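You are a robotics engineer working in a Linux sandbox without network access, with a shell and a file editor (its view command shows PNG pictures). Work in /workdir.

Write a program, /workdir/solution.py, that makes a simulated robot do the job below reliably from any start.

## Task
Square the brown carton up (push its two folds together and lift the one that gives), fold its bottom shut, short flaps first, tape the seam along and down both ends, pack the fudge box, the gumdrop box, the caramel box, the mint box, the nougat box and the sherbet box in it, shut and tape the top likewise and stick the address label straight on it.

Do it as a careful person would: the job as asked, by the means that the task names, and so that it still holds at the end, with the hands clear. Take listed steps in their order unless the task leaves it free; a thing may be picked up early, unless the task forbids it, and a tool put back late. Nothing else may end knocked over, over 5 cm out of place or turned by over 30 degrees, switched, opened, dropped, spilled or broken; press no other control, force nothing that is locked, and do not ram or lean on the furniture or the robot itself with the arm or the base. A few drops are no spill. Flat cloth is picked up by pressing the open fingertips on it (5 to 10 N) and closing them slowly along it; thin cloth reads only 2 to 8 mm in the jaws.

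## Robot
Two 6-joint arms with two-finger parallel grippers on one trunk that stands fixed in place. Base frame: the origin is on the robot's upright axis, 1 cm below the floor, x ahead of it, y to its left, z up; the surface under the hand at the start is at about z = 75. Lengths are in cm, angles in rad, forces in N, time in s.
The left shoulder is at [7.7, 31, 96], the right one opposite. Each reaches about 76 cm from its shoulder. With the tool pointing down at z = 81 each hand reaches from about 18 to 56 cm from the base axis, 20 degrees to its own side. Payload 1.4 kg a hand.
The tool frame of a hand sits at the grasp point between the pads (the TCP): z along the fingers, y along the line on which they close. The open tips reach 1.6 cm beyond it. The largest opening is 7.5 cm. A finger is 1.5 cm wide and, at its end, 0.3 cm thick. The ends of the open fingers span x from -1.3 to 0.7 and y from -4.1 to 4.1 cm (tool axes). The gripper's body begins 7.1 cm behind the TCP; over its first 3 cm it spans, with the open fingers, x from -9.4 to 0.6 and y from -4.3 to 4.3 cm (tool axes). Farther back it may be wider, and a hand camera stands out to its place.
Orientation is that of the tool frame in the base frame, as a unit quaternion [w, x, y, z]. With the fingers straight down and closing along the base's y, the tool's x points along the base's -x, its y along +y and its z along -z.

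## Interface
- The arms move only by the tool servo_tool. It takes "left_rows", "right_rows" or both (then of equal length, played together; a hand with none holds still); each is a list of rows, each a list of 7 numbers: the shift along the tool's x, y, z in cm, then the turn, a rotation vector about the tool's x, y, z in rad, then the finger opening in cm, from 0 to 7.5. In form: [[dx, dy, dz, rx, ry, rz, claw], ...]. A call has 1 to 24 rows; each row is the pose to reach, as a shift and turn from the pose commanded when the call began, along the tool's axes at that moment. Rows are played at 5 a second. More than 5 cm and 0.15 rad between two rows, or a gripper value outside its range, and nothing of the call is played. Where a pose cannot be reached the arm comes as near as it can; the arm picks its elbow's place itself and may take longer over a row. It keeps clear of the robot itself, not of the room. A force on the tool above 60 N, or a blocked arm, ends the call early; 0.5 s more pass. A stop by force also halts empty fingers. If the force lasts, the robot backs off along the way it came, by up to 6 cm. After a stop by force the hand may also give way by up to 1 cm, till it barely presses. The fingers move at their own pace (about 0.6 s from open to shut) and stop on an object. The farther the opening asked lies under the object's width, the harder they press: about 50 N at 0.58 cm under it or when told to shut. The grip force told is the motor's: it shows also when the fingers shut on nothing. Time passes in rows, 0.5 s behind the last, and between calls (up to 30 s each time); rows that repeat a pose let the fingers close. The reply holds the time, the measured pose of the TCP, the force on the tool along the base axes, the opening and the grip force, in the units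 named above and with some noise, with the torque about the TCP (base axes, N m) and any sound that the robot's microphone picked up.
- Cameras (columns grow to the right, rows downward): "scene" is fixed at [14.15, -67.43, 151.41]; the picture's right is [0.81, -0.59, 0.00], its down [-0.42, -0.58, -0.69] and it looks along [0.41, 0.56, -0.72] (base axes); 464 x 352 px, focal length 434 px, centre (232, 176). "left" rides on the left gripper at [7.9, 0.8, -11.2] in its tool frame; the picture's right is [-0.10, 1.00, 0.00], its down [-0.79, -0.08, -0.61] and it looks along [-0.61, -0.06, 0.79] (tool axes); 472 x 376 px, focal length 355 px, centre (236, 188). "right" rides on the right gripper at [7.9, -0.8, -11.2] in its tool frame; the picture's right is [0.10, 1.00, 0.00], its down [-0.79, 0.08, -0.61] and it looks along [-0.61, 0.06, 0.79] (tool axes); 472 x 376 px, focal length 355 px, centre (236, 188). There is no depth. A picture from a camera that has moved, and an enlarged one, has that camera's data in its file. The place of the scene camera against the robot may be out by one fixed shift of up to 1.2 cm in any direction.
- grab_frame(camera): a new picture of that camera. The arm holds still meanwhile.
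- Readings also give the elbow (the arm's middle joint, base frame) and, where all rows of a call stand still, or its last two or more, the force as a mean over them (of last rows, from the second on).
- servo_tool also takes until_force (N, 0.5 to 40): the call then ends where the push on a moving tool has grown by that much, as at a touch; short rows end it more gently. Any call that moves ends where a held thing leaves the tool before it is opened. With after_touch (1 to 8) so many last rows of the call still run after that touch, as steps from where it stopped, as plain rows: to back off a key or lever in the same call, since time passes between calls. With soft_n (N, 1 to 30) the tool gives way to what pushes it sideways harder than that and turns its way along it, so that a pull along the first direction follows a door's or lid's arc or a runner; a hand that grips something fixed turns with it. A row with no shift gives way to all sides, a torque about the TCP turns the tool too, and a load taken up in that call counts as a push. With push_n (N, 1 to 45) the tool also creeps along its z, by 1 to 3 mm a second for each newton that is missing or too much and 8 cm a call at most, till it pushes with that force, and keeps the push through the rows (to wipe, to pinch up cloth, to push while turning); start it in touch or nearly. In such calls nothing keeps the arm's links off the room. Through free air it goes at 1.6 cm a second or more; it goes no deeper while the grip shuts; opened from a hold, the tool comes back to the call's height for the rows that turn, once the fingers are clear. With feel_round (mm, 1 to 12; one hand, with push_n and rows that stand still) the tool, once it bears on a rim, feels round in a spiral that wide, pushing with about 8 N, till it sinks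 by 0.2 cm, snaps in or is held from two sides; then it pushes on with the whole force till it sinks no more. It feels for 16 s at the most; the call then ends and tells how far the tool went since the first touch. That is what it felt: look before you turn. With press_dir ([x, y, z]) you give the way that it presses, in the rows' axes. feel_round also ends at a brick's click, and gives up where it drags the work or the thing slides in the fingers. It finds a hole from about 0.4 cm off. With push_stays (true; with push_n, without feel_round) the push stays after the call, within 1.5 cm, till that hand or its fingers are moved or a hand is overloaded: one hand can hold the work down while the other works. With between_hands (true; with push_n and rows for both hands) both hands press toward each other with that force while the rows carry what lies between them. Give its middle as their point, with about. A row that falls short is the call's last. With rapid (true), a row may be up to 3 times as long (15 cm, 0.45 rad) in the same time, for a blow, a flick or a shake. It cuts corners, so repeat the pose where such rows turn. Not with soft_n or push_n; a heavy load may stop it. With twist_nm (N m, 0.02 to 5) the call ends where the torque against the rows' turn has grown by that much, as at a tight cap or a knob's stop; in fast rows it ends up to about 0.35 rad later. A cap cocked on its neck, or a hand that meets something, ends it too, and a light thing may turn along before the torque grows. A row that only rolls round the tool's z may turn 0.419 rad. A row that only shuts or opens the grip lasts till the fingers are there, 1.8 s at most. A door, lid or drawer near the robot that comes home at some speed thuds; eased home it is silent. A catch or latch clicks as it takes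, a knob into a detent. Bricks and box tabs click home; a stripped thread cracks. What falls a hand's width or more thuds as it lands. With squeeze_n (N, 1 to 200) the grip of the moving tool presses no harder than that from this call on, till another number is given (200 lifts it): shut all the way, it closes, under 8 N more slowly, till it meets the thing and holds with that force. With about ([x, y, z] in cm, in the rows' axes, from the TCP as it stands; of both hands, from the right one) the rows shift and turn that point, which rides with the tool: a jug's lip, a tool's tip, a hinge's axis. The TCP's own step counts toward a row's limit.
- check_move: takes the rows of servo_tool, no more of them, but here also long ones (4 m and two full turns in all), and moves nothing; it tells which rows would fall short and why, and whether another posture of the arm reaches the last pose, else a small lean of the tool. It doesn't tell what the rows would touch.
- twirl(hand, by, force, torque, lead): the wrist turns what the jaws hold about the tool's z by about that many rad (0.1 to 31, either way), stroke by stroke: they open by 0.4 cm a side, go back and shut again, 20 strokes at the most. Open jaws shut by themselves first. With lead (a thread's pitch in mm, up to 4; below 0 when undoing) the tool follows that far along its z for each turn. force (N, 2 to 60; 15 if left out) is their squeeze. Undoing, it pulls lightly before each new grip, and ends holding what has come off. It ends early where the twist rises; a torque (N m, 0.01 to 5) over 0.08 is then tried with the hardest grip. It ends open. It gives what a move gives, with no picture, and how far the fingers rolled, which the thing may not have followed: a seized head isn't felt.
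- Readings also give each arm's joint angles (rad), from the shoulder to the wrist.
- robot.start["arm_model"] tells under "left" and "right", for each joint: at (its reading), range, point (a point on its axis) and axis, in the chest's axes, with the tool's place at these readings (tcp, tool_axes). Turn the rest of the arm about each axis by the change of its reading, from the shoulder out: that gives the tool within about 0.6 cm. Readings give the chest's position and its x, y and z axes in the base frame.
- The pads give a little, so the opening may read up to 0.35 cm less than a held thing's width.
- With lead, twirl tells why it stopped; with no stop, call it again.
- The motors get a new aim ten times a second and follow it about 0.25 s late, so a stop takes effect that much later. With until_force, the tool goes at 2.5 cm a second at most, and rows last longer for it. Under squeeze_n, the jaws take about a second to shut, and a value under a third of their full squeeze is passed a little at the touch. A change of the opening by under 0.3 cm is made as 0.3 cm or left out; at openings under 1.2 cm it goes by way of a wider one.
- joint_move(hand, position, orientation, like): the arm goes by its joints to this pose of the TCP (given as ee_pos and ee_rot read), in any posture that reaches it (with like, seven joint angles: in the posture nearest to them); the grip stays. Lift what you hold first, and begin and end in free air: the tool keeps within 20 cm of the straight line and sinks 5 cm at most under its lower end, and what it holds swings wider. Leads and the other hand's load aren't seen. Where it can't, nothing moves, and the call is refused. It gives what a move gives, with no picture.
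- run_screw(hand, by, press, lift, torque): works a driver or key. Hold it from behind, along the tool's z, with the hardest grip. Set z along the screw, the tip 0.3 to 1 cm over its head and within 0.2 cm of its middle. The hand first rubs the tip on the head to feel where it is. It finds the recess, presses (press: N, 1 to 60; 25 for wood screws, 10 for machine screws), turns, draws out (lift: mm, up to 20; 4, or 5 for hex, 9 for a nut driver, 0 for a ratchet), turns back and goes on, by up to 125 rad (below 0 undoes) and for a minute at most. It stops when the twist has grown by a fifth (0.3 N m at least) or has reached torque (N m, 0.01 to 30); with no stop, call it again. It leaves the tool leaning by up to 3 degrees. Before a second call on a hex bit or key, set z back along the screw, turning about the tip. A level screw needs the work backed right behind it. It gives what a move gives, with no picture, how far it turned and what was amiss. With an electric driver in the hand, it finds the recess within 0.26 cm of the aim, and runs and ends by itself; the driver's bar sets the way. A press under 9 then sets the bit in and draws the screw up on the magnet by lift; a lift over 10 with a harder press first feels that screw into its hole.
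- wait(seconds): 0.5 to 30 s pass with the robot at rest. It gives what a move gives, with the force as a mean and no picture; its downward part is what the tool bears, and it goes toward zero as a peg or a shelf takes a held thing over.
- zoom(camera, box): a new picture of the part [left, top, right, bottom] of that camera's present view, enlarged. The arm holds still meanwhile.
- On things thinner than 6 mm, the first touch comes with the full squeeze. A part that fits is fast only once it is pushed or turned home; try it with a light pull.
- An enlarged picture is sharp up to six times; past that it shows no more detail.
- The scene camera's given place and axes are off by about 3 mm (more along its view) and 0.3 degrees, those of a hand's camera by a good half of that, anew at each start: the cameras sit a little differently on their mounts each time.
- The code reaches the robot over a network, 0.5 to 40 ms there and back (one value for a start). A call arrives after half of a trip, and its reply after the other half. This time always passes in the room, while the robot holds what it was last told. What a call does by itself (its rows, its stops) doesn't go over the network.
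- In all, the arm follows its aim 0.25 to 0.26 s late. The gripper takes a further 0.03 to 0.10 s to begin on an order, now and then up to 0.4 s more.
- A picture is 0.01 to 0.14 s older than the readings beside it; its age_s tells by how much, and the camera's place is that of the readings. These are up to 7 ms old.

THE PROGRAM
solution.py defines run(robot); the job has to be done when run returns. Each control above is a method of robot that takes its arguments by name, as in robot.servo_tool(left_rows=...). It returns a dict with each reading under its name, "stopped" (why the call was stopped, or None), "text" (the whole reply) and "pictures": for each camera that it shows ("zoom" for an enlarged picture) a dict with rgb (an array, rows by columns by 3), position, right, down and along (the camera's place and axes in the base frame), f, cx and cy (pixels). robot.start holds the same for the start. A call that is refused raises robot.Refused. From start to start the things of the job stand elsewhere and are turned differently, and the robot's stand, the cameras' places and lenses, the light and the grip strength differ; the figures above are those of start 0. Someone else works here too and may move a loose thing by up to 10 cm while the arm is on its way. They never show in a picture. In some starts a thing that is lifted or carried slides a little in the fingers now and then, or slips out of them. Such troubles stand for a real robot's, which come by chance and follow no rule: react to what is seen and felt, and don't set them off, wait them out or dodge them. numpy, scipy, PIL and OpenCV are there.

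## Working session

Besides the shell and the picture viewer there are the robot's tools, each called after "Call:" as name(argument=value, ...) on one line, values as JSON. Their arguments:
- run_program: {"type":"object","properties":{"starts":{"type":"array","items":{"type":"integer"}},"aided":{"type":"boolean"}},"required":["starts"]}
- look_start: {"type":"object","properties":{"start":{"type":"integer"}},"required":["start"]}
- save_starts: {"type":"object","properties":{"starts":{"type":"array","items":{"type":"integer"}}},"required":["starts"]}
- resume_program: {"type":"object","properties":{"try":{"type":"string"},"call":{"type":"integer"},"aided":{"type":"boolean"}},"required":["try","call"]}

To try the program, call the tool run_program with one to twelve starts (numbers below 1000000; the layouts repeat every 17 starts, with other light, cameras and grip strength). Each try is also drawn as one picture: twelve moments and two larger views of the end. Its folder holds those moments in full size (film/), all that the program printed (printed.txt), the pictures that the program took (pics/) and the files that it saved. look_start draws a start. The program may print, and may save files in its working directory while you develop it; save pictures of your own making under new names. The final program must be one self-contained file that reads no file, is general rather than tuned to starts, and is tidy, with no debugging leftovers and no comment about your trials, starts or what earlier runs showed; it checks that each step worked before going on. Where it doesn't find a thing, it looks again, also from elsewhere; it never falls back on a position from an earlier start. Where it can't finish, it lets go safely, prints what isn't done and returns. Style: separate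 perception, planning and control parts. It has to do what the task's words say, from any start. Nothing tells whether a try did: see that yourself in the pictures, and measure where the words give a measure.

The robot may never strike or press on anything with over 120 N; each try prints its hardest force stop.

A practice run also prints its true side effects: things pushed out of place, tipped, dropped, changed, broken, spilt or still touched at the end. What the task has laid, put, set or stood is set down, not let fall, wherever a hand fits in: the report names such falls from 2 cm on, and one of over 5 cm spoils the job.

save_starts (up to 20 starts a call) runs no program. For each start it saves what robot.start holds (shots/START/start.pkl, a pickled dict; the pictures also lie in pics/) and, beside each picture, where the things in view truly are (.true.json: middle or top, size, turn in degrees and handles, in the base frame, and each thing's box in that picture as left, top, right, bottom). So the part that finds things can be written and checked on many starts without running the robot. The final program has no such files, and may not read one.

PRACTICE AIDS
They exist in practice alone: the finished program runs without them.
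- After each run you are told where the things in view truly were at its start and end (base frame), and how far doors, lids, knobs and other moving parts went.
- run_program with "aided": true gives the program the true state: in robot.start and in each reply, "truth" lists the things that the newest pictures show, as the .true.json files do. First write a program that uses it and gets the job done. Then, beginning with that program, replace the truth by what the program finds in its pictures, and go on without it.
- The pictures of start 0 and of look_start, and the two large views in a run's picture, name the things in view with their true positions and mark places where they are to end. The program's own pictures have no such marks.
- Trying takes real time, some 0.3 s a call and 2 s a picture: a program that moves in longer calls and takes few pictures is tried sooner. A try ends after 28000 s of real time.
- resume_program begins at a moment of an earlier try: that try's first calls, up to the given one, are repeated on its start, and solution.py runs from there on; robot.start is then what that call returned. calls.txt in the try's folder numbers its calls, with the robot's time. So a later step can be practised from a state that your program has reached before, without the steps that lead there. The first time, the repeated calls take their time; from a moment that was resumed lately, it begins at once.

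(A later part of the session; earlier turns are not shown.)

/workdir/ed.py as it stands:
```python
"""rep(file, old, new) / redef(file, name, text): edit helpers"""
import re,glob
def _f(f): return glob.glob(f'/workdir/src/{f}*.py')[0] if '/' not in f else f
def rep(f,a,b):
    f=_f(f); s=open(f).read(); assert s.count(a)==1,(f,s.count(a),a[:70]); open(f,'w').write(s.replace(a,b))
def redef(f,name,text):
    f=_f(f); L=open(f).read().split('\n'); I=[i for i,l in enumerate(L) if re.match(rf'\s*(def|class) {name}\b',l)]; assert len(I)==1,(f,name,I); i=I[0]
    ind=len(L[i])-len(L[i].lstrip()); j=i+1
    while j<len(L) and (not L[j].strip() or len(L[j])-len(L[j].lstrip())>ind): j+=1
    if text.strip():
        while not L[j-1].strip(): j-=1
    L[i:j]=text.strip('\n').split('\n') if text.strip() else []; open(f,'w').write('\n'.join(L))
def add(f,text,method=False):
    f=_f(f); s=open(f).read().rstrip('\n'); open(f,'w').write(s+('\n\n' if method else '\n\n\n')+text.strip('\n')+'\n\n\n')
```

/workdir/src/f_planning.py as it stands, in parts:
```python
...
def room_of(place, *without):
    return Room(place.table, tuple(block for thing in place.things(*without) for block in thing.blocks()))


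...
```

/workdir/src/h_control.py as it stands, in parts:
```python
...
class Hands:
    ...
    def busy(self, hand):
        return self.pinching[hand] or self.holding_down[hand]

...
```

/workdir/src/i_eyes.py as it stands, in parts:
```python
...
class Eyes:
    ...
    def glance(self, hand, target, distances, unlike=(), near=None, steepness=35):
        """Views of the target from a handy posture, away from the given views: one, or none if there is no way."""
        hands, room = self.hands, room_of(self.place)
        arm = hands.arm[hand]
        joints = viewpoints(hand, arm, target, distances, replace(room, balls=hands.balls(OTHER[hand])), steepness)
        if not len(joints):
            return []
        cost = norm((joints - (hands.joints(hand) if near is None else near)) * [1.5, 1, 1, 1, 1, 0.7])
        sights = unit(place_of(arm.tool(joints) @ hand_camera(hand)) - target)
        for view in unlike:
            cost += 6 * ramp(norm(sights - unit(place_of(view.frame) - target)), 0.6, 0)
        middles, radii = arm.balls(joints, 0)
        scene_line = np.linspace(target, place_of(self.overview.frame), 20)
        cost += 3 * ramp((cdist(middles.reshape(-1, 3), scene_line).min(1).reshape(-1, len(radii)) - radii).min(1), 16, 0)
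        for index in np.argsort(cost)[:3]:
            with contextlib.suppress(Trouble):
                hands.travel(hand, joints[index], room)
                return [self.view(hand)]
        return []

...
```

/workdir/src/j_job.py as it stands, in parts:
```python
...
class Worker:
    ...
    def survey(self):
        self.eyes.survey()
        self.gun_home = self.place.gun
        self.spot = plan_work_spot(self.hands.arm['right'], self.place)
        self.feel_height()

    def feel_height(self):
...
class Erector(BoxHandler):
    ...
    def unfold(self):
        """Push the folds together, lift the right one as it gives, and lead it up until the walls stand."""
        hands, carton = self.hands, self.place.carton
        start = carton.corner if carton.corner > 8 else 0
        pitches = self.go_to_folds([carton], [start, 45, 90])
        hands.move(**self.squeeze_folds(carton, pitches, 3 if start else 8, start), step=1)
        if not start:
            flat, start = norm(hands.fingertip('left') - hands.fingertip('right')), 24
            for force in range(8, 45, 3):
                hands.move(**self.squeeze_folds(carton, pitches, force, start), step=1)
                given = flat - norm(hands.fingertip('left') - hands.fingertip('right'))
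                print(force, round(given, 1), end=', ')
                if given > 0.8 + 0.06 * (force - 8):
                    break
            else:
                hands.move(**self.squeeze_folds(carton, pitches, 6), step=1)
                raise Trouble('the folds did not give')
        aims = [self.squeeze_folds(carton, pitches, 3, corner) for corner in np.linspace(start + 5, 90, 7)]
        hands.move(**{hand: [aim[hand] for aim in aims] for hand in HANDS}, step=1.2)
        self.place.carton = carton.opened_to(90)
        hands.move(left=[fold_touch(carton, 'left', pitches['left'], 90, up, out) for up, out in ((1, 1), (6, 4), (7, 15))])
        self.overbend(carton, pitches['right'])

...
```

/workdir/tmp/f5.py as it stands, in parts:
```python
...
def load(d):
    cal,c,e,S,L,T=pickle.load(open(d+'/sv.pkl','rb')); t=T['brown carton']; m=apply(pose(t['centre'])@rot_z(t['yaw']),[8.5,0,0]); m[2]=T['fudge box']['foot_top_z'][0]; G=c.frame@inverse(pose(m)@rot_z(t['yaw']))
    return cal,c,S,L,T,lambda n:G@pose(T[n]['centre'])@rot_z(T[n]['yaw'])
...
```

```bash
cd /workdir && cat src/d_vision.py src/e_find.py; cat tmp/dry_more.py; cat tmp/g2.py
```

```text
# =============================================================================================
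# Perception: fitting models to pictures
# =============================================================================================

CARTON_TINT = np.array([0.20, -0.33])


def ramp(value, low, high):
    return np.clip((value - low) / (high - low), 0, 1)


class View:
    """A picture, its camera's pose, and where the robot may be in the way.

    A tint is (log red/green, log blue/green): shading hardly changes it.
    """

    def __init__(self, picture, frame):
        self.frame, self.focal = frame, picture['f']
        self.centre = np.array([picture['cx'], picture['cy']]) - 0.5
        self.level = np.log(cv2.GaussianBlur(picture['rgb'].astype(np.float32), (0, 0), 0.8) + 4)
        self.light = self.level.max(-1)
        self.tint = self.level[..., ::2] - self.level[..., 1:2]
        self.size = np.array(self.light.shape[::-1])
        self.hidden = np.zeros(self.light.shape, bool)
        self.grey, self.brown, self.table_light = np.zeros(2), CARTON_TINT, np.median(self.light)

    def rays(self, pixels):
        """Unit directions in the camera's frame."""
        slope = (pixels - self.centre) / self.focal
        return unit(vec(slope[..., 0], slope[..., 1], 1))

    def pixels(self, seen):
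        """Pixels of points given in the camera's frame."""
        return seen[..., :2] / np.maximum(seen[..., 2:], 0.1) * self.focal + self.centre

    def project(self, points):
        return self.pixels(apply(inverse(self.frame), points))

    def on_level(self, pixels, height):
        rays = self.rays(pixels) @ self.frame[:3, :3].T
        return place_of(self.frame) + rays * (height - self.frame[2, 3]) / np.minimum(rays[..., 2:], -1e-3)

    def shows(self, pixels):
        return ((pixels >= 0) & (pixels <= self.size - 1)).all(-1)

    def sample(self, image, pixels):
        index = np.clip(np.rint(pixels), 0, self.size - 1).astype(int)
        return image[index[..., 1], index[..., 0]]

    def lattice(self, step=1):
        return np.dstack(np.meshgrid(np.arange(0, self.size[0], step), np.arange(0, self.size[1], step)))

    def hide(self, middles, radii):
        mask = self.hidden.astype(np.uint8)
        for seen, radius in zip(apply(inverse(self.frame), middles), radii):
            if seen[2] > 2 * radius:
                size = self.focal * radius * norm(seen) / seen[2] ** 2
                cv2.circle(mask, np.rint(self.pixels(seen)).astype(int).tolist(), int(size), 1, -1)
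        self.hidden = mask > 0


def beyond_outline(faces, rays):
    """By what angle each ray misses the outline of the faces (negative within it), in a camera's frame."""
    sides = unit(np.cross(faces, np.roll(faces, -1, -2)))
    sides *= -np.sign((sides * faces.mean(-2, keepdims=True)).sum(-1, keepdims=True))
    misses = sides.astype(np.float32).reshape(-1, 3) @ rays.astype(np.float32).T
    return misses.reshape(*sides.shape[:-1], -1).max(-2).min(-2)


def covered(faces, points):
    """Which points lie behind one of the rectangular faces, in a camera's frame."""
    origin = faces[..., 0, :]
    first, second = faces[..., 1, :] - origin, faces[..., 3, :] - origin
    axes = np.stack([np.cross(first, second), first / norm(first)[..., None] ** 2,
                     second / norm(second)[..., None] ** 2]).astype(np.float32)
    offsets = (axes * origin).sum(-1, keepdims=True).astype(np.float32)
    along = axes @ np.swapaxes(points, -1, -2).astype(np.float32)
    part = offsets[0] / (along[0] + 1e-9)
    within = (np.abs(part * along[1:] - offsets[1:] - 0.5) < 0.5).all(0)
    return (within & (part > 0) & (part < 1 - 0.6 / norm(points)[..., None, :])).any(-2)


class Sighting:
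    """What one view says about one thing.

    `likeness` gives for each pixel how much it looks like the thing: from -1, over 0 where the
    picture cannot tell, to 1.
    """

    def __init__(self, view, likeness):
        self.view = view
        self.likeness = np.where(view.hidden, np.maximum(likeness, 0), likeness).astype(np.float32)

    def attend(self, points, slack):
        """Prepare to score guesses that lie within `slack` of the points."""
        view = self.view
        self.density = view.focal / norm(points.mean(0) - place_of(view.frame))
        pixels = view.project(points)
        low = np.clip(pixels.min(0) - slack * self.density, 0, view.size - 1)
        high = np.clip(pixels.max(0) + slack * self.density, low + 1, view.size)
        step = max(1., np.sqrt(np.prod(high - low) / 1500))
        spots = np.stack(grid(np.arange(low[0], high[0], step), np.arange(low[1], high[1], step)), -1)
        spots += np.random.default_rng(0).uniform(-0.5, 0.5, spots.shape) * step
        self.rays = view.rays(spots)
        self.gains = view.sample(cv2.GaussianBlur(self.likeness, (0, 0), step / 4), spots) * (step / self.density) ** 2
        slopes = [cv2.Sobel(view.level, cv2.CV_32F, *order, scale=1 / 8) for order in ((1, 0), (0, 1))]
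        reach = max(1, int(0.2 * self.density))
        self.edges = np.stack([cv2.GaussianBlur(
            cv2.dilate(ramp(np.abs(slopes[0] * np.float32(cos(angle)) + slopes[1] * np.float32(sin(angle))).max(-1),
                            0.015, 0.06) * ~view.hidden, np.ones((2 * reach + 1,) * 2)), (0, 0), reach)
            for angle in range(0, 180, 30)]) - 0.3 * ~view.hidden

    def score(self, faces):
        """For each guess: the area of likeness that it covers, and the length of edges that it explains."""
        seen = apply(inverse(self.view.frame), faces)
        area = (beyond_outline(seen, self.rays) < 0) @ self.gains
        starts = seen.reshape(len(seen), -1, 1, 3)
        runs = np.roll(seen, -1, -2).reshape(starts.shape) - starts
        points = starts + runs * np.linspace(0.1, 0.9, 5)[:, None]
        pixels = self.view.pixels(points)
        ways = pixels[:, :, 3:4] - pixels[:, :, 2:3]
        bins = np.rint(np.arctan2(ways[..., 0], -ways[..., 1]) * 6 / np.pi).astype(int) % 6
        index = np.clip(np.rint(pixels), 0, self.view.size - 1).astype(int)
        shown = self.view.shows(pixels) & ~covered(seen, points.reshape(len(seen), -1, 3)).reshape(pixels.shape[:-1])
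        length = (self.edges[bins, index[..., 1], index[..., 0]] * shown * norm(ways)).sum((1, 2)) / self.density
        return area + 0.3 * length

    def contour(self, near=None, most=250):
        """Rays along the border of what looks like the thing, where nothing hides it."""
        inside = (self.likeness > 0).astype(np.uint8)
        inside = cv2.morphologyEx(inside, cv2.MORPH_OPEN, np.ones((3, 3)))
        border = (inside > cv2.erode(inside, np.ones((3, 3)))) & (cv2.erode(self.likeness, np.ones((5, 5))) < -0.4)
        pixels = np.argwhere(border & ~self.view.hidden)[:, ::-1]
        smooth = cv2.GaussianBlur(self.likeness, (0, 0), 1.)
        slope = np.stack([self.view.sample(cv2.Sobel(smooth, cv2.CV_32F, *order, scale=1 / 8), pixels)
                          for order in ((1, 0), (0, 1))], -1)
        depth = np.clip(self.view.sample(smooth, pixels) / (norm(slope) + 1e-6), -2, 2)
        rays = self.view.rays(pixels - depth[:, None] * unit(slope))
        if near is not None:
            faces, slack = near
            seen = apply(inverse(self.view.frame), faces)
            rays = rays[np.abs(beyond_outline(seen, rays)) * norm(seen).mean() < slack]
        return rays[::len(rays) // most + 1]


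def varied(thing, names, values):
    return replace(thing, **dict(zip(names, np.moveaxis(values, -1, 0))))


def search(thing, spread, sightings, rounds=12, crowd=120):
    """Vary the fields named in `spread` until the thing fits the sightings; gives it and its score."""
    names, sigma = list(spread), np.array(list(spread.values()), float)
    start = np.array([getattr(thing, name) for name in names], float)
    for sighting in sightings:
        sighting.attend(thing.faces().reshape(-1, 3), 3 + 2 * spread.get('x', 0))

    def scores(guesses):
        faces = varied(thing, names, guesses).faces()
        return sum(sighting.score(faces) for sighting in sightings) - 0.1 * norm((guesses - start) / sigma) ** 2

    dice = np.random.default_rng(0)
    guesses = np.vstack([start, start + sigma * dice.normal(size=(3 * crowd, len(names)))])
    values = scores(guesses)
    for reach in np.geomspace(0.7, 0.06, rounds):
        best = np.argsort(-values)[:crowd // 8]
        steps = dice.standard_t(2, size=(crowd, len(names))) * (dice.random((crowd, len(names))) < 0.5)
        first, second, third = guesses[dice.choice(best, (3, crowd))]
        fresh = first + 0.5 * (second - third) * dice.random((crowd, 1)) + 0.6 * reach * sigma * steps
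        fresh = np.clip(fresh, start - 3 * sigma, start + 3 * sigma)
        guesses, values = np.vstack([guesses[best], fresh]), np.r_[values[best], scores(fresh)]
    return varied(thing, names, guesses[values.argmax()]), values.max()


def refine(thing, spread, sightings):
    """Lay the outline of a nearly placed thing onto its contours."""
    names, sigma = list(spread), np.array(list(spread.values()), float)
    start = np.array([getattr(thing, name) for name in names], float)
    contours = [(inverse(sighting.view.frame), sighting.contour((thing.faces(), 1.))) for sighting in sightings]

    def misses(steps):
        faces = varied(thing, names, start + sigma * steps).faces()
        seen = [apply(camera, faces) for camera, _ in contours]
        return np.concatenate([beyond_outline(faces, rays) * norm(faces).mean() / 0.15
                               for faces, (_, rays) in zip(seen, contours)])

    return varied(thing, names, start + sigma * robust_fit(misses, len(names)))


def robust_fit(misses, count, scales=(2, 1, 1, 1)):
    """Gauss-Newton steps for values of unit spread; misses far beyond the present scale count little."""
    values = np.zeros(count)
    for scale in scales:
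        miss = misses(values)
        slopes = np.stack([misses(values + 0.01 * step) - miss for step in np.eye(count)], -1) / 0.01
        weighted = slopes.T * 0.2 / (scale ** 2 + miss ** 2)
        values = values - np.linalg.solve(weighted @ slopes + np.eye(count), weighted @ miss + values)
    return values


def agreement(thing, sighting):
    """The share of the thing's visible outline that looks like it, and the share of it that is visible."""
    view, corners = sighting.view, thing.faces().reshape(-1, 3)
    pixels = np.clip(view.project(corners), -view.size, 2 * view.size)
    spots = np.stack(grid(*np.linspace(pixels.min(0), pixels.max(0), 40).T), -1)
    spots = spots[beyond_outline(apply(inverse(view.frame), thing.faces()), view.rays(spots)) < 0]
    likeness = view.sample(sighting.likeness, spots) * view.shows(spots)
    return (likeness > 0).sum() / max(1, (likeness != 0).sum()), (likeness != 0).sum() / max(1, len(spots))


# =============================================================================================
# Perception: finding the things
# =============================================================================================

def like_tint(view, tint, tolerance, palest=0.5, deepest=2.):
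    """Likeness to a colour whose tint may be off sideways by the tolerance, and paler or deeper."""
    depth = view.tint @ (tint / (tint @ tint))
    off = np.abs(view.tint @ (unit(tint)[::-1] * [1, -1]))
    return 2 * np.minimum.reduce([ramp(depth, palest - 0.25, palest + 0.25), ramp(depth, deepest + 0.3, deepest - 0.3),
                                  ramp(off, 1.5 * tolerance, 0.5 * tolerance)]) - 1


def sight_carton(view):
    """Dark pixels, as in the carton's inside or on the robot, have no tint to go by."""
    return Sighting(view, like_tint(view, view.brown, 0.13) * ramp(view.light, 3.6, 4.1))


def patches(mask, least):
    """Pixel lists of the mask's connected patches, largest first."""
    count, labels, stats, _ = cv2.connectedComponentsWithStats(mask.astype(np.uint8))
    order = 1 + np.argsort(-stats[1:, cv2.CC_STAT_AREA])
    return [np.argwhere(labels == label)[:, ::-1] for label in order[:8] if stats[label, cv2.CC_STAT_AREA] >= least]


def find_flat_carton(view, table):
    """The brown patch at table height, in front of the robot, that is most like the flat carton."""
    sighting, fits = sight_carton(view), []
    for patch in patches(cv2.erode(sighting.likeness, np.ones((5, 5))) > 0.5, 300)[:4]:
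        x, y, _ = np.median(view.on_level(patch, table), 0)
        if 15 < x < 70 and abs(y) < 45:
            fits.append(search(Carton(x, y, table, -90), dict(x=4, y=6, yaw=15), [sighting], rounds=8))
    if fits:
        carton = refine(max(fits, key=lambda fit: fit[1])[0], dict(x=2, y=2, yaw=3, table=1), [sighting])
        match, visible = agreement(carton, sighting)
        if match > 0.9 and visible > 0.5:
            return carton
    return None


def fit_carton(expected, spread, sightings):
    """The carton that fits the sightings best, or None if even that leaves much of its outline empty."""
    carton, _ = search(expected, spread, sightings, rounds=6 + 2 * len(spread))
    carton = refine(carton, {name: 0.5 if name in ('x', 'y') else 2 for name in spread}, sightings)
    match, visible = np.transpose([agreement(carton, sighting) for sighting in sightings])
    return carton if visible.sum() > 0.3 and match @ visible > 0.8 * visible.sum() else None


def like_hue(view, hue, least=0.3):
    """From 0 to 1. Orange has to be deep, as the carton is a pale orange."""
    off = np.abs(wrap(np.degrees(np.arctan2(view.tint[..., 1], view.tint[..., 0])) - hue))
    near_brown = like_tint(view, view.brown, 0.11, deepest=1.6) > 0
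    return ramp(off, 28, 14) * ramp(norm(view.tint), 0.4 * least, 1.6 * least) * ~near_brown


def best_contrast(guesses, views, images, inside, outside):
    """The guess for which the images, over all views, are highest at `inside` against `outside`."""
    points = apply(guesses.frame, np.vstack([inside, outside])).astype(np.float32)
    total, count = np.zeros((2, len(points)))
    for view, image in zip(views, images):
        pixels = view.project(points)
        values = np.where(view.shows(pixels), view.sample(np.where(view.hidden, np.nan, image), pixels), np.nan)
        steps = np.clip(values[:, :len(inside)] - values[:, len(inside):], -1, 1)
        total, count = total + np.nansum(steps, 1), count + np.isfinite(steps).sum(1)
    contrast = total / (count + 0.25 * len(inside) * np.sqrt(len(views)))
    return guesses.moved_to(guesses.frame[contrast.argmax()]), contrast.max()


def best_views(thing, views, most=5):
    """The views that show the thing whole and largest."""
    corners = thing.faces().reshape(-1, 3)

    def worth(view):
        pixels = view.project(corners)
        share = (view.shows(pixels) & ~view.sample(view.hidden, pixels)).mean()
        return (share - 0.55) * min(10., view.focal / norm(place_of(view.frame) - thing.place))

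    return [view for view in sorted(views, key=worth)[::-1][:most] if worth(view) > 0]


def fit_seed(seed, spread, views, likeness):
    """Fit a roughly found thing; gives it and its score, or None if the pictures do not bear it out."""
    sightings = [Sighting(view, likeness(view)) for view in best_views(seed, views)]
    if not sightings:
        return None, 0
    thing, score = search(seed, spread, sightings)
    thing = refine(thing, {name: 3 if name == 'yaw' else sigma / 3 for name, sigma in spread.items()}, sightings)
    if np.median([agreement(thing, sighting)[0] for sighting in sightings]) < 0.7:
        return None, 0
    return thing, score


def around(thing, reach, step, yaws):
    """Guesses within reach of a thing."""
    offsets = np.arange(-reach, reach + 0.1, step)
    x, y, yaw = grid(thing.x + offsets, thing.y + offsets, thing.yaw + np.asarray(yaws))
    return replace(thing, x=x, y=y, yaw=yaw)


def ring(radius, height, count=8):
    angles = np.arange(count) * 360 / count
    return vec(radius * cos(angles), radius * sin(angles), height)


def like_box(view, name, place):
    """Likeness to the box's two colours or, less so, to its white; the print on it is filled in."""
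    _, hue, band_hue = BOXES[name]
    table_light = np.percentile(view.sample(view.light, view.project(place + ring(7.5, 0, 24))), 60)
    white = ramp(view.light - table_light, 0.03, 0.13) * (norm(view.tint) < 0.25)
    likeness = np.maximum.reduce([like_hue(view, hue), like_hue(view, band_hue), 0.7 * white])
    size = int(0.5 * view.focal / norm(place_of(view.frame) - place)) * 2 + 1
    return 2 * cv2.morphologyEx(likeness, cv2.MORPH_CLOSE, cv2.getStructuringElement(cv2.MORPH_ELLIPSE, (size, size))) - 1


def find_box(name, expected, reach, views, others):
    """The named box within reach of where it is expected, but not on one of the other things."""
    shape, hue, _ = BOXES[name]
    guesses = around(expected, reach, 1, [0])
    free = np.all([block.distance(guesses.place + UP) > 1.2 for thing in others for block in thing.blocks()], 0)
    if not free.any():
        return None
    guesses = replace(guesses, x=guesses.x[free], y=guesses.y[free], yaw=expected.yaw)
    seed, contrast = best_contrast(guesses, views, [like_hue(view, hue) for view in views],
                                   np.vstack([ring(1.3, 2), ring(2.6, 1.5)]), ring(6.5, 2, 16))
    if contrast < 0.1:
        return None
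    best, best_score = None, 0
    for order in ((0, 1, 2), (0, 2, 1), (1, 2, 0)):
        box, score = fit_seed(replace(seed, scale=1., shape=tuple(shape[index] for index in order)),
                              dict(x=1.2, y=1.2, yaw=50, scale=0.05), views,
                              lambda view: like_box(view, name, seed.place))
        if score > 1.1 * best_score:
            best, best_score = box, score
    return best


def like_gun(view):
    return 2 * like_hue(view, 0, 0.25) - 1


def find_gun(expected, reach, views):
    along = np.arange(1, 12, 1.5)
    inside = np.vstack([vec(along, 0, 3.5), Gun.ROLL + ring(2.5, 5.4)])
    outside = np.vstack([vec(along, 4 * (-1) ** np.arange(8), 3.5), Gun.ROLL + ring(5, 5.4)])
    seed, contrast = best_contrast(around(expected, reach, 1.5, range(-60, 61, 8)), views,
                                   [like_gun(view) / 2 for view in views], inside, outside)
    if contrast < 0.35:
        return None
    return fit_seed(seed, dict(x=1, y=1.5, yaw=5), views, like_gun)[0]


def like_paper(view, label):
    light = cv2.morphologyEx(view.level.min(-1), cv2.MORPH_CLOSE, np.ones((5, 5)))
    spots = view.project(label.point(*grid(np.arange(-5, 6), np.arange(-3, 4), label.height)))
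    white = np.percentile(view.sample(light, spots), 85)
    return 2 * ramp(light, white - 0.3, white - 0.05) - 1


def find_label(expected, reach, views):
    """The white label against the dark top of its feeder."""
    along, across = grid([-2, 0.3, 2.6, 4.8], [-1, 1])
    inside = np.vstack([vec(along, 3 * across, expected.height), vec(4.8, [-2.5, 0, 2.5], expected.height),
                        vec(-4.8, [-3, 3], expected.height)])
    outside = np.vstack([vec(along, 4.8 * across, expected.height), vec(7, [-2.5, 0, 2.5, -4.8, 4.8], expected.height)])
    seed, contrast = best_contrast(around(expected, reach, 1.2, range(-60, 61, 10)), views,
                                   [view.light for view in views], inside, outside)
    if contrast < 0.4:
        return None
    return fit_seed(seed, dict(x=1, y=1, yaw=6, height=0.2), views, lambda view: like_paper(view, seed))[0]


def find_edge(start, yaw, distances, length, views):
    """A straight line on the table where it gets darker, going outward from `start` in the direction `yaw`."""
    distance, turn = grid(distances, range(-16, 17, 2))
    guesses = Thing(start[0] + distance * cos(yaw), start[1] + distance * sin(yaw), start[2], yaw + turn)
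    along = np.linspace(-length / 2, length / 2, 24)
    return best_contrast(guesses, views, [4 * view.level[..., 1] for view in views],
                         vec(-0.8, along, 0), vec(0.8, along, 0))[0]


from tmp.g1 import *
EDGE={0:29,12:18,3:24,11:16,14:32,2:17,8:16,10:29,16:25}
def workplace(s):
    T=layout(s); t=T['brown carton']; zt=t['foot_top_z'][0]; F=lambda n:pose(T[n]['centre'])@rot_z(T[n]['yaw'])
    c=Carton(0,0,zt,0).moved_to(F('brown carton')@shift(8.5)); e=EDGE.get(s,c.x-18)
    g=Gun(0,0,zt,0).moved_to(F('red tape gun')@shift(-15.35,-1.69)) if 'red tape gun' in T else Gun(c.x-13,c.y-42,zt,5)
    B={n:Box(*T[n+' box']['centre'][:2],zt,T[n+' box']['yaw']+90,shape=tuple(np.array(T[n+' box']['size'])[[1,0,2]])) for n in BOXES if n+' box' in T}
    return Workplace(c,g,Label(0,0,zt,0).moved_to(F('address label')@rot_z(90)),Board(e+(46 if s==3 else 49),c.y+6,zt,0),B,[Thing(e,0,zt,180),Thing(0,max(41,c.y+62),zt,90),Thing(0,c.y-63,zt,-90)])
ARMS={h:Arm(h) for h in HANDS}; f=lambda t:'(%.0f,%.0f,%.0f)'%(t.x,t.y,t.yaw)
if __name__=='__main__':
  for s in range(17):
    P=workplace(s); t0=time.time(); sp=plan_work_spot(ARMS['right'],P); P.gun=plan_gun_rest(ARMS['right'],P,sp); q=plan_squaring_spot(P,sp); room=room_of(P,P.carton,*P.boxes.values()); o=[]
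    for h in HANDS:
        try: o+=[plan_fold_pitch(ARMS[h],h,[P.carton,q],[0],room),plan_fold_pitch(ARMS[h],h,[q],[0,45,90]+[135]*(h=='right'),room)]
        except Trouble: o+=[None]
    ly=replace(q.moved_to(q.frame@shift(-8.5)),corner=90)
    for bend in (0,15,30,45):
        try:
            h,T=plan_pinch(ARMS,'F',standing_up(ly,sp,bend),room,.015); L=inverse(ly.flap_frame('F',-bend))@T[0]; o+=['b%d %s s%.0f sl%.0f m%.2f'%(bend,h[0],L[0,3],np.degrees(np.arcsin(L[0,2])),ARMS[h].solve(T)[1].min())]
            if len(o)>5: break
        except Trouble: pass
    print(s,f(sp),'gun',f(P.gun),'flat',f(P.carton),f(q),*o,round(time.time()-t0))
```

```bash
cd /workdir && cat exp/tape.py; cat exp/e15.py; cat exp/e16.py; cat exp/e21.py; cat exp/e14.py | tail -30
```

```text
class Taper:
    def __init__(s,g,zt,H,k=None):
        s.g=g; s.H=H; s.G=g.mem['G']; s.c,s.ex,s.ef=k or g.mem.get('k') or work(g.mem['K'],zt); g.mem['k']=(s.c,s.ex,s.ef); s.seen=set(g.truth)
    def rep(s,tag):
        g=s.g; W=g.meas('right')@inv(s.G); A=np.c_[s.ex,s.ef,UP].T; P=A@(app(W,ROLLER)-s.c)-[0,0,s.H]; R=W[:3,:3]; K=ktruth(g); f=lambda n:g.truth['brown carton '+n]['now']
        e='bottom' if s.H>15 else 'top'
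        print(tag,P.round(1),'t%.0f g%.0f'%(np.degrees(R[2,2]),np.degrees(np.arctan2(R[2,0],R[2,1]))),'F',(A@g.force('right')).round(0),'K',(A@(K[:3,3]-s.c)).round(1),'%.0f %.0f'%(f(f'front {e} flap'),f(f'back {e} flap')),g.extra(),[t for n,t in g.fresh.items() if n not in s.seen and 'carton' not in n] or ''); s.seen.update(g.fresh)
    def T(s,x,z,gam,Fx=0,Fz=0): return guncmd(gunpose(s.c+x*s.ex+(s.H+z)*UP,-s.ex,D(gam)),s.G,Fx*s.ex+Fz*UP)
    def go(s,*ways,step=1):
        s.g.move(right=[s.T(*w) for w in ways],step=step,turn=.08); s.rep(ways[-1])
    def look(s,x,z,size=30): s.g.look(s.c+x*s.ex+(s.H+z)*UP,size)
    def at(s): return np.c_[s.ex,s.ef,UP].T@(app(s.g.meas('right')@inv(s.G),ROLLER)-s.c)-[0,0,s.H]
def run(robot):
    g=Rig(robot,'/workdir/runs/030_start13/m3.pkl'); zt=73.1; H=18.75; t=Taper(g,zt,H); go=t.go; c=t.c
    go((16,-6,-105),(13.6,-6,-105),(13.6,-6,-105,-5),(13.6,-4,-105,-5,1),(13.6,-.5,-105,-5,1))
    for z in np.arange(-.1,3,.4):
        g.move(right=t.T(13.6,z,-105,-5,1))
        if t.at()[0]<11.5: break
    t.rep(round(z,1)); s=t.at()[0]
    go((s,1.5,-100,0,-9),(s-1.5,1.5,-95,-1,-9)); s=t.at()[0]
    hold=g.mem['hold']; g.move(left=[hold,shifted(hold,5*UP)],step=1.5); t.rep('holder off')
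    goto(g,'left',pose([25,32,99],down(0,D(20))),kboxes(t.c,t.ex,t.ef,H)+env(g,False),zt)
    for d in (1,2,3):
        go((s,1.5,-90),(s,3,-90),(s-d,3,-90),(s-d,1.5,-90),(s-d,1.5,-90,0,-9),(s-d-1.5,1.5,-90,-1,-9)); s=t.at()[0]
    for F in (3,4.5,6):
        go((s,1.5,-90,0,-F),(s-2,1.5,-90,-.5,-F)); s=t.at()[0]
    go((s,4,-90)); go((s,7,-90));go((s,10,-90)); go((s,14,-90)); t.look(0,-2,36); g.dump()
def run(robot):
    g=Rig(robot,'/workdir/runs/030_start13/m3.pkl'); zt=73.1; H=18.75; t=Taper(g,zt,H); g.n=200
    g.cmd['right']=t.T(-11.6786,14,-90); g.cmd['left']=pose([25,32,99],down(0,D(20))); g.grip={'left':7.5,'right':0}
    G=g.mem['G']; W=pose([32.4,-51.7,zt+2.9],rz(D(75))); box=kboxes(t.c,t.ex,t.ef,H)+env(g,False)
    goto(g,'right',guncmd(shifted(W,12*UP),G),box,zt,gunload(G),step=3); g.move(right=[guncmd(shifted(W,2*UP),G),W@G],step=1); g.move(gr=6); g.move(right=shifted(g.cmd['right'],12*UP))
    g.move(gl=0,gr=0); g.pic('scene'); K=kshow(g); g.mark('m1')
    c,ex,ef=work(K,zt); box=kboxes(c,ex,ef,H)+env(g)
    P=lambda h,f,z,out=0:c+SG[h]*(12.35+out)*ex+f*ef+z*UP
    wall=[(pose(c+15*UP,np.c_[ex,ef,UP]),np.array([12.35,30,15]))]
    R={}
    for h in SIDES:
        pts=np.array([P(h,f,z) for f,z in ((-5,10.5),(-9,17),(5,13),(-3,4),(5,9))]); C=_c[:30000]
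        q,m=vik(h,pts[:,None]-C@TIP,C[None]); k=np.where(m.min(0)>.1)[0]; B,r=vballs(h,q[:,k],0); keep=np.ones(len(r),bool); keep[[23,28]]=False
        d=clearance(B[...,keep,:],r[keep],wall,zt).min(0); sc=np.minimum(m.min(0)[k],.3)*4+np.minimum(d,.4)*4+C[k][:,:,2]@(-SG[h]*ex); i=sc.argmax(); R[h]=C[k[i]]
        print(h,m.min(0)[k[i]],d[i],np.c_[ex,ef,UP].T@R[h])
    g.mem['R']=R
    T=lambda h,f,z,F=0,out=0:pushed(h,attip(P(h,f,z,out),R[h]),-SG[h]*F*ex)
    def mv(*ways,**k): g.move(**{h:[T(h,*w) for w in ways] for h in SIDES},step=1,**k); kshow(g,np.round(ways[-1],1)); print('   ',*[np.round(np.c_[ex,ef,UP].T@(app(g.meas(h),TIP)-c),1) for h in SIDES])
    for h in SIDES: goto(g,h,T(h,-5,10.5,0,3),box,zt)
    mv((-5,10.5,0,0),(-5,10.5,12)); g.look(c+10*UP,60)
    L=17.2; arc=lambda ph,e,L=L,a0=52.4:(e+L*np.sin(D(ph-a0)),L*np.cos(D(ph-a0)),12)
    mv((-7,13,12)); mv((-9,15.5,12)); e=-9+np.sqrt(L*L-15.5**2)-.0
    for ph in (40,52,65,78,90): mv(arc(ph,e,L-.3))
    g.look(c+10*UP,60); mv((*arc(90,e,L-.3)[:2],0,2)); g.pic('scene'); g.mark('m2'); g.dump()
def run(robot):
    g=Rig(robot,'/workdir/runs/040_start13/m1.pkl'); zt=73.1; H=18.75; c,ex,ef=work(g.mem['K'],zt); k=(c,ex,ef,H); box=env(g)+kboxes(*k,L=64,R=64,N=0,F=0)
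    sole=lambda z,be=43:attip(c-6*ex+(-1.7+.2*max(z,0))*ef+(H+z)*UP,rot(ex,D(max(0,z)*1.3))@rz(D(-8))@frame(-ex*np.sin(D(be))-UP*np.cos(D(be)),x=-ex))
    goto(g,'right',sole(8,22),box,zt); g.settle('right',sole(8,22),1); off=g.cmd['right'][:3,3]-sole(8,22)[:3,3]; g.move(right=sole(4,33))
    for z,be in ((1,43),(-.5,43),(-1.5,43)):
        g.move(right=pushed('right',shifted(sole(z,be),off),-5*UP),step=1.5); g.pic('scene'); kshow(g,(z,be)); g.show('right')
    g.look(c+20*UP,50)
    F=lambda b,r=7.4:pinchpose(*k,'F',b,r,-10,65,-1)
    g.move(left=F(0)); g.move(gl=0); g.move(left=[F(b) for b in (12,24,36,50)],step=1,turn=.08); kshow(g,'F50'); assert g.truth['brown carton back bottom flap']['now']>35
    g.move(right=[sole(4,30),sole(9,15)],step=2); kshow(g,'sole off')
    bs=(35,55,72,90); C=[onflap(*k,'F',b,6.3,4) for b in bs]
    R=choose('right',[p for p,_ in C],[kboxes(*k,F=max(b,48),N=0) for b in bs],zt,other=oth(g,'right'),pref=lambda C:-.2*C[:,2,2])
    P=[pushed('right',attip(p,R),n*f) for (p,n),f in zip(C,(0,1,4,10))]
    goto(g,'right',P[0],env(g)+kboxes(*k,F=48,N=0),zt); g.move(right=P[1],step=1); g.move(gl=4); g.move(left=F(50)@pose([0,0,-5])); kshow(g,'handed')
    g.move(right=P[2:],step=1); g.pic('scene'); c,ex,ef=work(kshow(g,'F down'),zt); k=(c,ex,ef,H); g.look(c+20*UP,50)
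    N=lambda b,r=7.4:pinchpose(*k,'N',b,r,-8,50,1); box=env(g)+kboxes(*k,N=0)
    goto(g,'left',N(0)@pose([0,0,-4]),box,zt); g.move(left=N(0)); g.move(gl=0); g.move(left=[N(b) for b in (12,24,36,50)],step=1,turn=.08); kshow(g,'N50'); g.call('wait',seconds=3)
    g.move(left=N(30),step=1); g.move(gl=4); g.move(left=N(30)@pose([0,0,-5])); g.move(gl=0); kshow(g,'N free')
    bs=(12,40,65,90); C=[onflap(*k,'N',b,6.3,-6) for b in bs]
    R=choose('left',[p for p,_ in C],[kboxes(*k,N=max(b,30)) for b in bs],zt,other=oth(g,'left'),pref=lambda C:-.2*C[:,2,2])
    Q=[pushed('left',attip(p,R),n*f) for (p,n),f in zip(C,(0,2,4,8))]
    goto(g,'left',Q[0],env(g)+kboxes(*k,N=30),zt); g.move(left=Q[1:],step=1); kshow(g,'N down'); g.call('wait',seconds=5); g.look(c+20*UP,50)
    g.move(left=Q[2::-1],right=P[2::-1],step=1.5); g.pic('scene'); kshow(g,'rest'); g.mark('m2'); g.dump()
def run(robot):
    g=Rig(robot,'/workdir/runs/028_start13/m1.pkl'); zt=73.1; H=18.75
    c,ex,ef=work(g.mem['K'],zt); k=(c,ex,ef,H); box=env(g)+kboxes(*k,N=0,F=0)
    g.move(**{h:shifted(g.cmd[h],5*UP+2*SG[h]*ex) for h in SIDES},gl=4)
    goto(g,'right',pose([30,-35,99],down(0,D(30))),box,zt)
    for n,psi,s,sg in (('N',55,-9,1),('F',45,-7,-1)):
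        F=lambda b:pinchpose(*k,n,b,7.6,s,psi,sg)
        goto(g,'left',F(0)@pose([0,0,-5]),box,zt); g.move(left=F(0)); g.move(gl=0); g.pic('scene'); kshow(g,'pinch')
        for b in (6,12,20,35,52): g.move(left=F(b),step=1,turn=.08); kshow(g,b); g.show('left')
        g.call('wait',seconds=3); g.move(left=F(28),step=1); g.move(gl=4); g.move(left=F(28)@pose([0,0,-5]))
        g.pic('scene'); c,ex,ef=work(kshow(g,'off'),zt); k=(c,ex,ef,H); box=env(g)+kboxes(*k,N=28,F=28*(n=='F'))
    g.move(gl=0); g.mark('m1')
    bs=[10,35,55,72,90]; path={}
    for h,n in (('left','F'),('right','N')):
        C=[onflap(*k,n,b,6.8,SG[h]*max(0,b-55)/12) for b in bs]
        path[h]=poke(h,[p for p,_ in C],[kboxes(*k,N=max(b,28),F=max(b,28)) for b in bs],zt)
        path[h]=[pushed(h,T,m*f) for T,(_,m),f in zip(path[h],C,(0,1,4,5,7))]
    for h in SIDES[::-1]: goto(g,h,path[h][0],box,zt)
    for i in range(1,5): g.move(**{h:path[h][i] for h in SIDES},step=1); kshow(g,bs[i])
    g.call('wait',seconds=6)
    g.move(**{h:[path[h][3],path[h][2],path[h][1]] for h in SIDES},step=1.5); g.pic('scene'); c,ex,ef=work(kshow(g,'rest'),zt); k=(c,ex,ef,H); box=env(g)+kboxes(*k,N=50,F=50)
    goto(g,'right',pose([30,-35,99],down(0,D(30))),box,zt)
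    hold=attip(c+(H+.35)*UP-7*ex,frame(ex*np.sin(D(30))-UP*np.cos(D(30)),y=ef))
    g.move(left=shifted(g.cmd['left'],4*UP),gl=7.5); goto(g,'left',shifted(hold,7*UP),box,zt)
    g.move(left=[shifted(hold,4*UP),pushed('left',shifted(hold,2*UP),-8*UP),pushed('left',hold,-16*UP)],step=1); g.show('left'); g.look(c+20*UP,50); kshow(g,'hold')
    g.mark('m2')
    box=kboxes(*k); G=fetchgun(g,box,zt); g.mem['G']=G; g.mem['hold']=hold
    g.pic('scene'); c,ex,ef=work(kshow(g),zt)
    goto(g,'right',guncmd(gunpose(c+18*ex+15*UP,-ex,D(-100)),G),box+env(g,False),zt,gunload(G),step=3); g.look(c+12*ex+20*UP,50); gunshow(g)
    g.mark('m3'); g.dump()
```

```bash
cd /workdir && python3 - <<'E'
from ed import *
redef('j_','feel_height','')
rep('j_',"        self.feel_height()\n","")
rep('j_',"                print(force, round(given, 1), end=', ')\n","")
rep('i_',"""        hands, room = self.hands, room_of(self.place)
        arm = hands.arm[hand]
""","""        hands, room = self.hands, room_of(self.place)
        if hands.busy(hand) or hands.load[hand] is not None:
            return []
        arm = hands.arm[hand]
""")
E
./build; sed -n '/def survey/,/^class BoxHandler/p' src/j_job.py; ls runs | tail -4
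```

```text
    def survey(self):
        self.eyes.survey()
        self.gun_home = self.place.gun
        self.spot = plan_work_spot(self.hands.arm['right'], self.place)

class BoxHandler(Worker):
045_start13
046_start13
047_start13
048_start13
```

Call:
resume_program(try="047_start13", call=201, aided=true)

```text
start 13: the program ran to its end; ended at 525 s after 89 calls; force stops 0; side effects: none; picture: runs/049_start13/film.png
truly, at the start (base frame, cm): brown carton middle [40.6, -4.5, 73.3], turned -95.0 degrees; fudge box middle [58.2, 24.9, 74.7], turned 73.0 degrees; brown carton inside top [36.2, -4.1, 81.9], turned -95.0 degrees; gumdrop box middle [30.4, 27.7, 74.4], turned 48.0 degrees; caramel box middle [35.7, 16.3, 74.6], turned -63.0 degrees; mint box middle [46.1, 28.1, 74.2], turned 93.0 degrees; nougat box middle [65.1, 12.2, 74.4], turned 136.0 degrees; sherbet box middle [58.8, -7.6, 74.5], turned -169.0 degrees; address label middle [55.5, -41.4, 80.6], turned -95.0 degrees; brown carton left bottom flap middle [32.0, -0.2, 74.0], turned to 0.0 degrees (shut 90.0, open 0.0); brown carton left wall middle [40.9, -1.0, 74.0], turned to 2.0 degrees (shut 90.0, open 0.0); brown carton front bottom flap middle [31.3, -3.7, 73.3], turned to 0.0 degrees (shut 90.0, open 0.0); brown carton back bottom flap middle [29.8, -20.6, 74.2], turned to 0.0 degrees (shut 90.0, open 0.0); brown carton left top flap middle [49.9, -1.7, 74.0], turned to 0.0 degrees (shut 90.0, open 0.0); brown carton right bottom flap middle [29.9, -24.1, 73.6], turned to -0.0 degrees (shut 90.0, open 0.0); brown carton back wall middle [39.2, -21.4, 74.2], turned to 178.0 degrees (shut 90.0, open 0.0)
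truly, at the end (base frame, cm): brown carton middle [33.4, -17.8, 86.7], turned -45.0 degrees; fudge box middle [58.2, 24.9, 74.7], turned 73.0 degrees; gumdrop box middle [30.4, 27.7, 74.4], turned 48.0 degrees; caramel box middle [39.7, 41.2, 74.6], turned -120.0 degrees; nougat box middle [65.1, 12.2, 74.4], turned 136.0 degrees; sherbet box middle [34.4, 34.9, 74.5], turned 60.0 degrees; address label middle [55.5, -41.4, 80.6], turned -95.0 degrees; brown carton back bottom flap middle [44.8, -7.2, 95.7], turned to 25.1 degrees (shut 90.0, open 0.0); brown carton front bottom flap middle [35.7, -15.4, 94.6], turned to 50.4 degrees (shut 90.0, open 0.0); brown carton left bottom flap middle [34.0, -6.4, 91.2], turned to 93.4 degrees (shut 90.0, open 0.0); brown carton left wall middle [31.1, -3.3, 86.7], turned to 87.7 degrees (shut 90.0, open 0.0); brown carton back wall middle [46.0, -5.9, 86.7], turned to 92.3 degrees (shut 90.0, open 0.0); brown carton right bottom flap middle [45.4, -17.3, 91.1], turned to 94.0 degrees (shut 90.0, open 0.0); brown carton left top flap middle [31.1, -3.3, 77.7], turned to 0.1 degrees (shut 90.0, open 0.0); brown carton back top flap middle [46.1, -5.8, 77.4], turned to -1.0 degrees (shut 90.0, open 0.0); brown carton right wall middle [48.4, -20.4, 86.7], turned to 87.7 degrees (shut 90.0, open 0.0)
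truly, parts that move: brown carton left bottom flap turns from 90 (shut) to 0 (open) degrees: 0 at the start, 0 to 156 on the way, 93.4 at the end; brown carton left wall turns from 90 (shut) to 0 (open) degrees: 2 at the start, 2 to 91.3 on the way, 87.7 at the end; brown carton front bottom flap turns from 90 (shut) to 0 (open) degrees: 0 at the start, 0 to 86.9 on the way, 50.4 at the end; brown carton back bottom flap turns from 90 (shut) to 0 (open) degrees: 0 at the start, -5.2 to 48.2 on the way, 25.1 at the end; brown carton left top flap turns from 90 (shut) to 0 (open) degrees: 0 at the start, 0 to 0.1 on the way, 0.1 at the end; brown carton right bottom flap turns from 90 (shut) to 0 (open) degrees: -0 at the start, -0.1 to 156.8 on the way, 94 at the end; brown carton back wall turns from 90 (shut) to 0 (open) degrees: 178 at the start, 88.7 to 178 on the way, 92.3 at the end; brown carton front top flap turns from 90 (shut) to 0 (open) degrees: 1 at the start, -0 to 7.3 on the way, 1.8 at the end
   [209] right hand out of reach, approached as far as the arm can: row 19 (row 19: the arm would meet the other arm; short by 0.4 cm and 0.052 rad)
   210 creased R T(43.8,-7.9,-54) t0 c91 bb-5 rb44
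  221 see(44.0,-7.8,-54) c91 R24 F-4 | T(43.9,-7.9,-54) t0 c91 bb-5 rb23
   227 creased L T(44.1,-7.9,-54) t0 c89 bb-5 lb49 rb23
  236 see(43.9,-7.5,-53) c88 R24 F-4 L26 | T(43.8,-7.5,-53) t0 c89 bb-5 lb26 rb23
#5 crease the sho @236 2s
   242 pushed T(43.9,-7.5,-53) t0 c89 lb156 rb157
  248 see(44.0,-7.3,-53) c88 R98 F-4 L95 | T(43.9,-7.5,-53) t0 c89 bb-5 lb94 rb94
#6 fold the short @248 2s
   255 creased N T(44.0,-7.5,-52) t0 c88 bb-5 fb48 ft2 lb94 rb94
  264 see(44.0,-7.6,-52) c88 N24 R98 F-4 L95 | T(44.0,-7.5,-52) t0 c88 bb-5 fb25 lb94 rb94
   269 creased F T(44.1,-7.4,-53) t0 c88 bb48 bt3 fb25 lb93 rb94
  278 see(44.2,-7.3,-52) c88 N24 R98 F26 L95 | T(44.1,-7.3,-52) t0 c88 bb25 fb25 lb93 rb94
   284 pushed T(42.2,-9.2,-51) t0 c89 bb33 bt-6 fb87 ft7 lb93 rb94
  290 see(40.2,-11.4,-45) c88 N51 R98 F27 L95 | T(40.1,-11.7,-44) t0 c88 bb25 fb50 ft2 lb93 rb94
#7 fold the long  @290 3s
```

```bash
cd /workdir && ./dm 049 3 0.9
```

```text
(no output)
```

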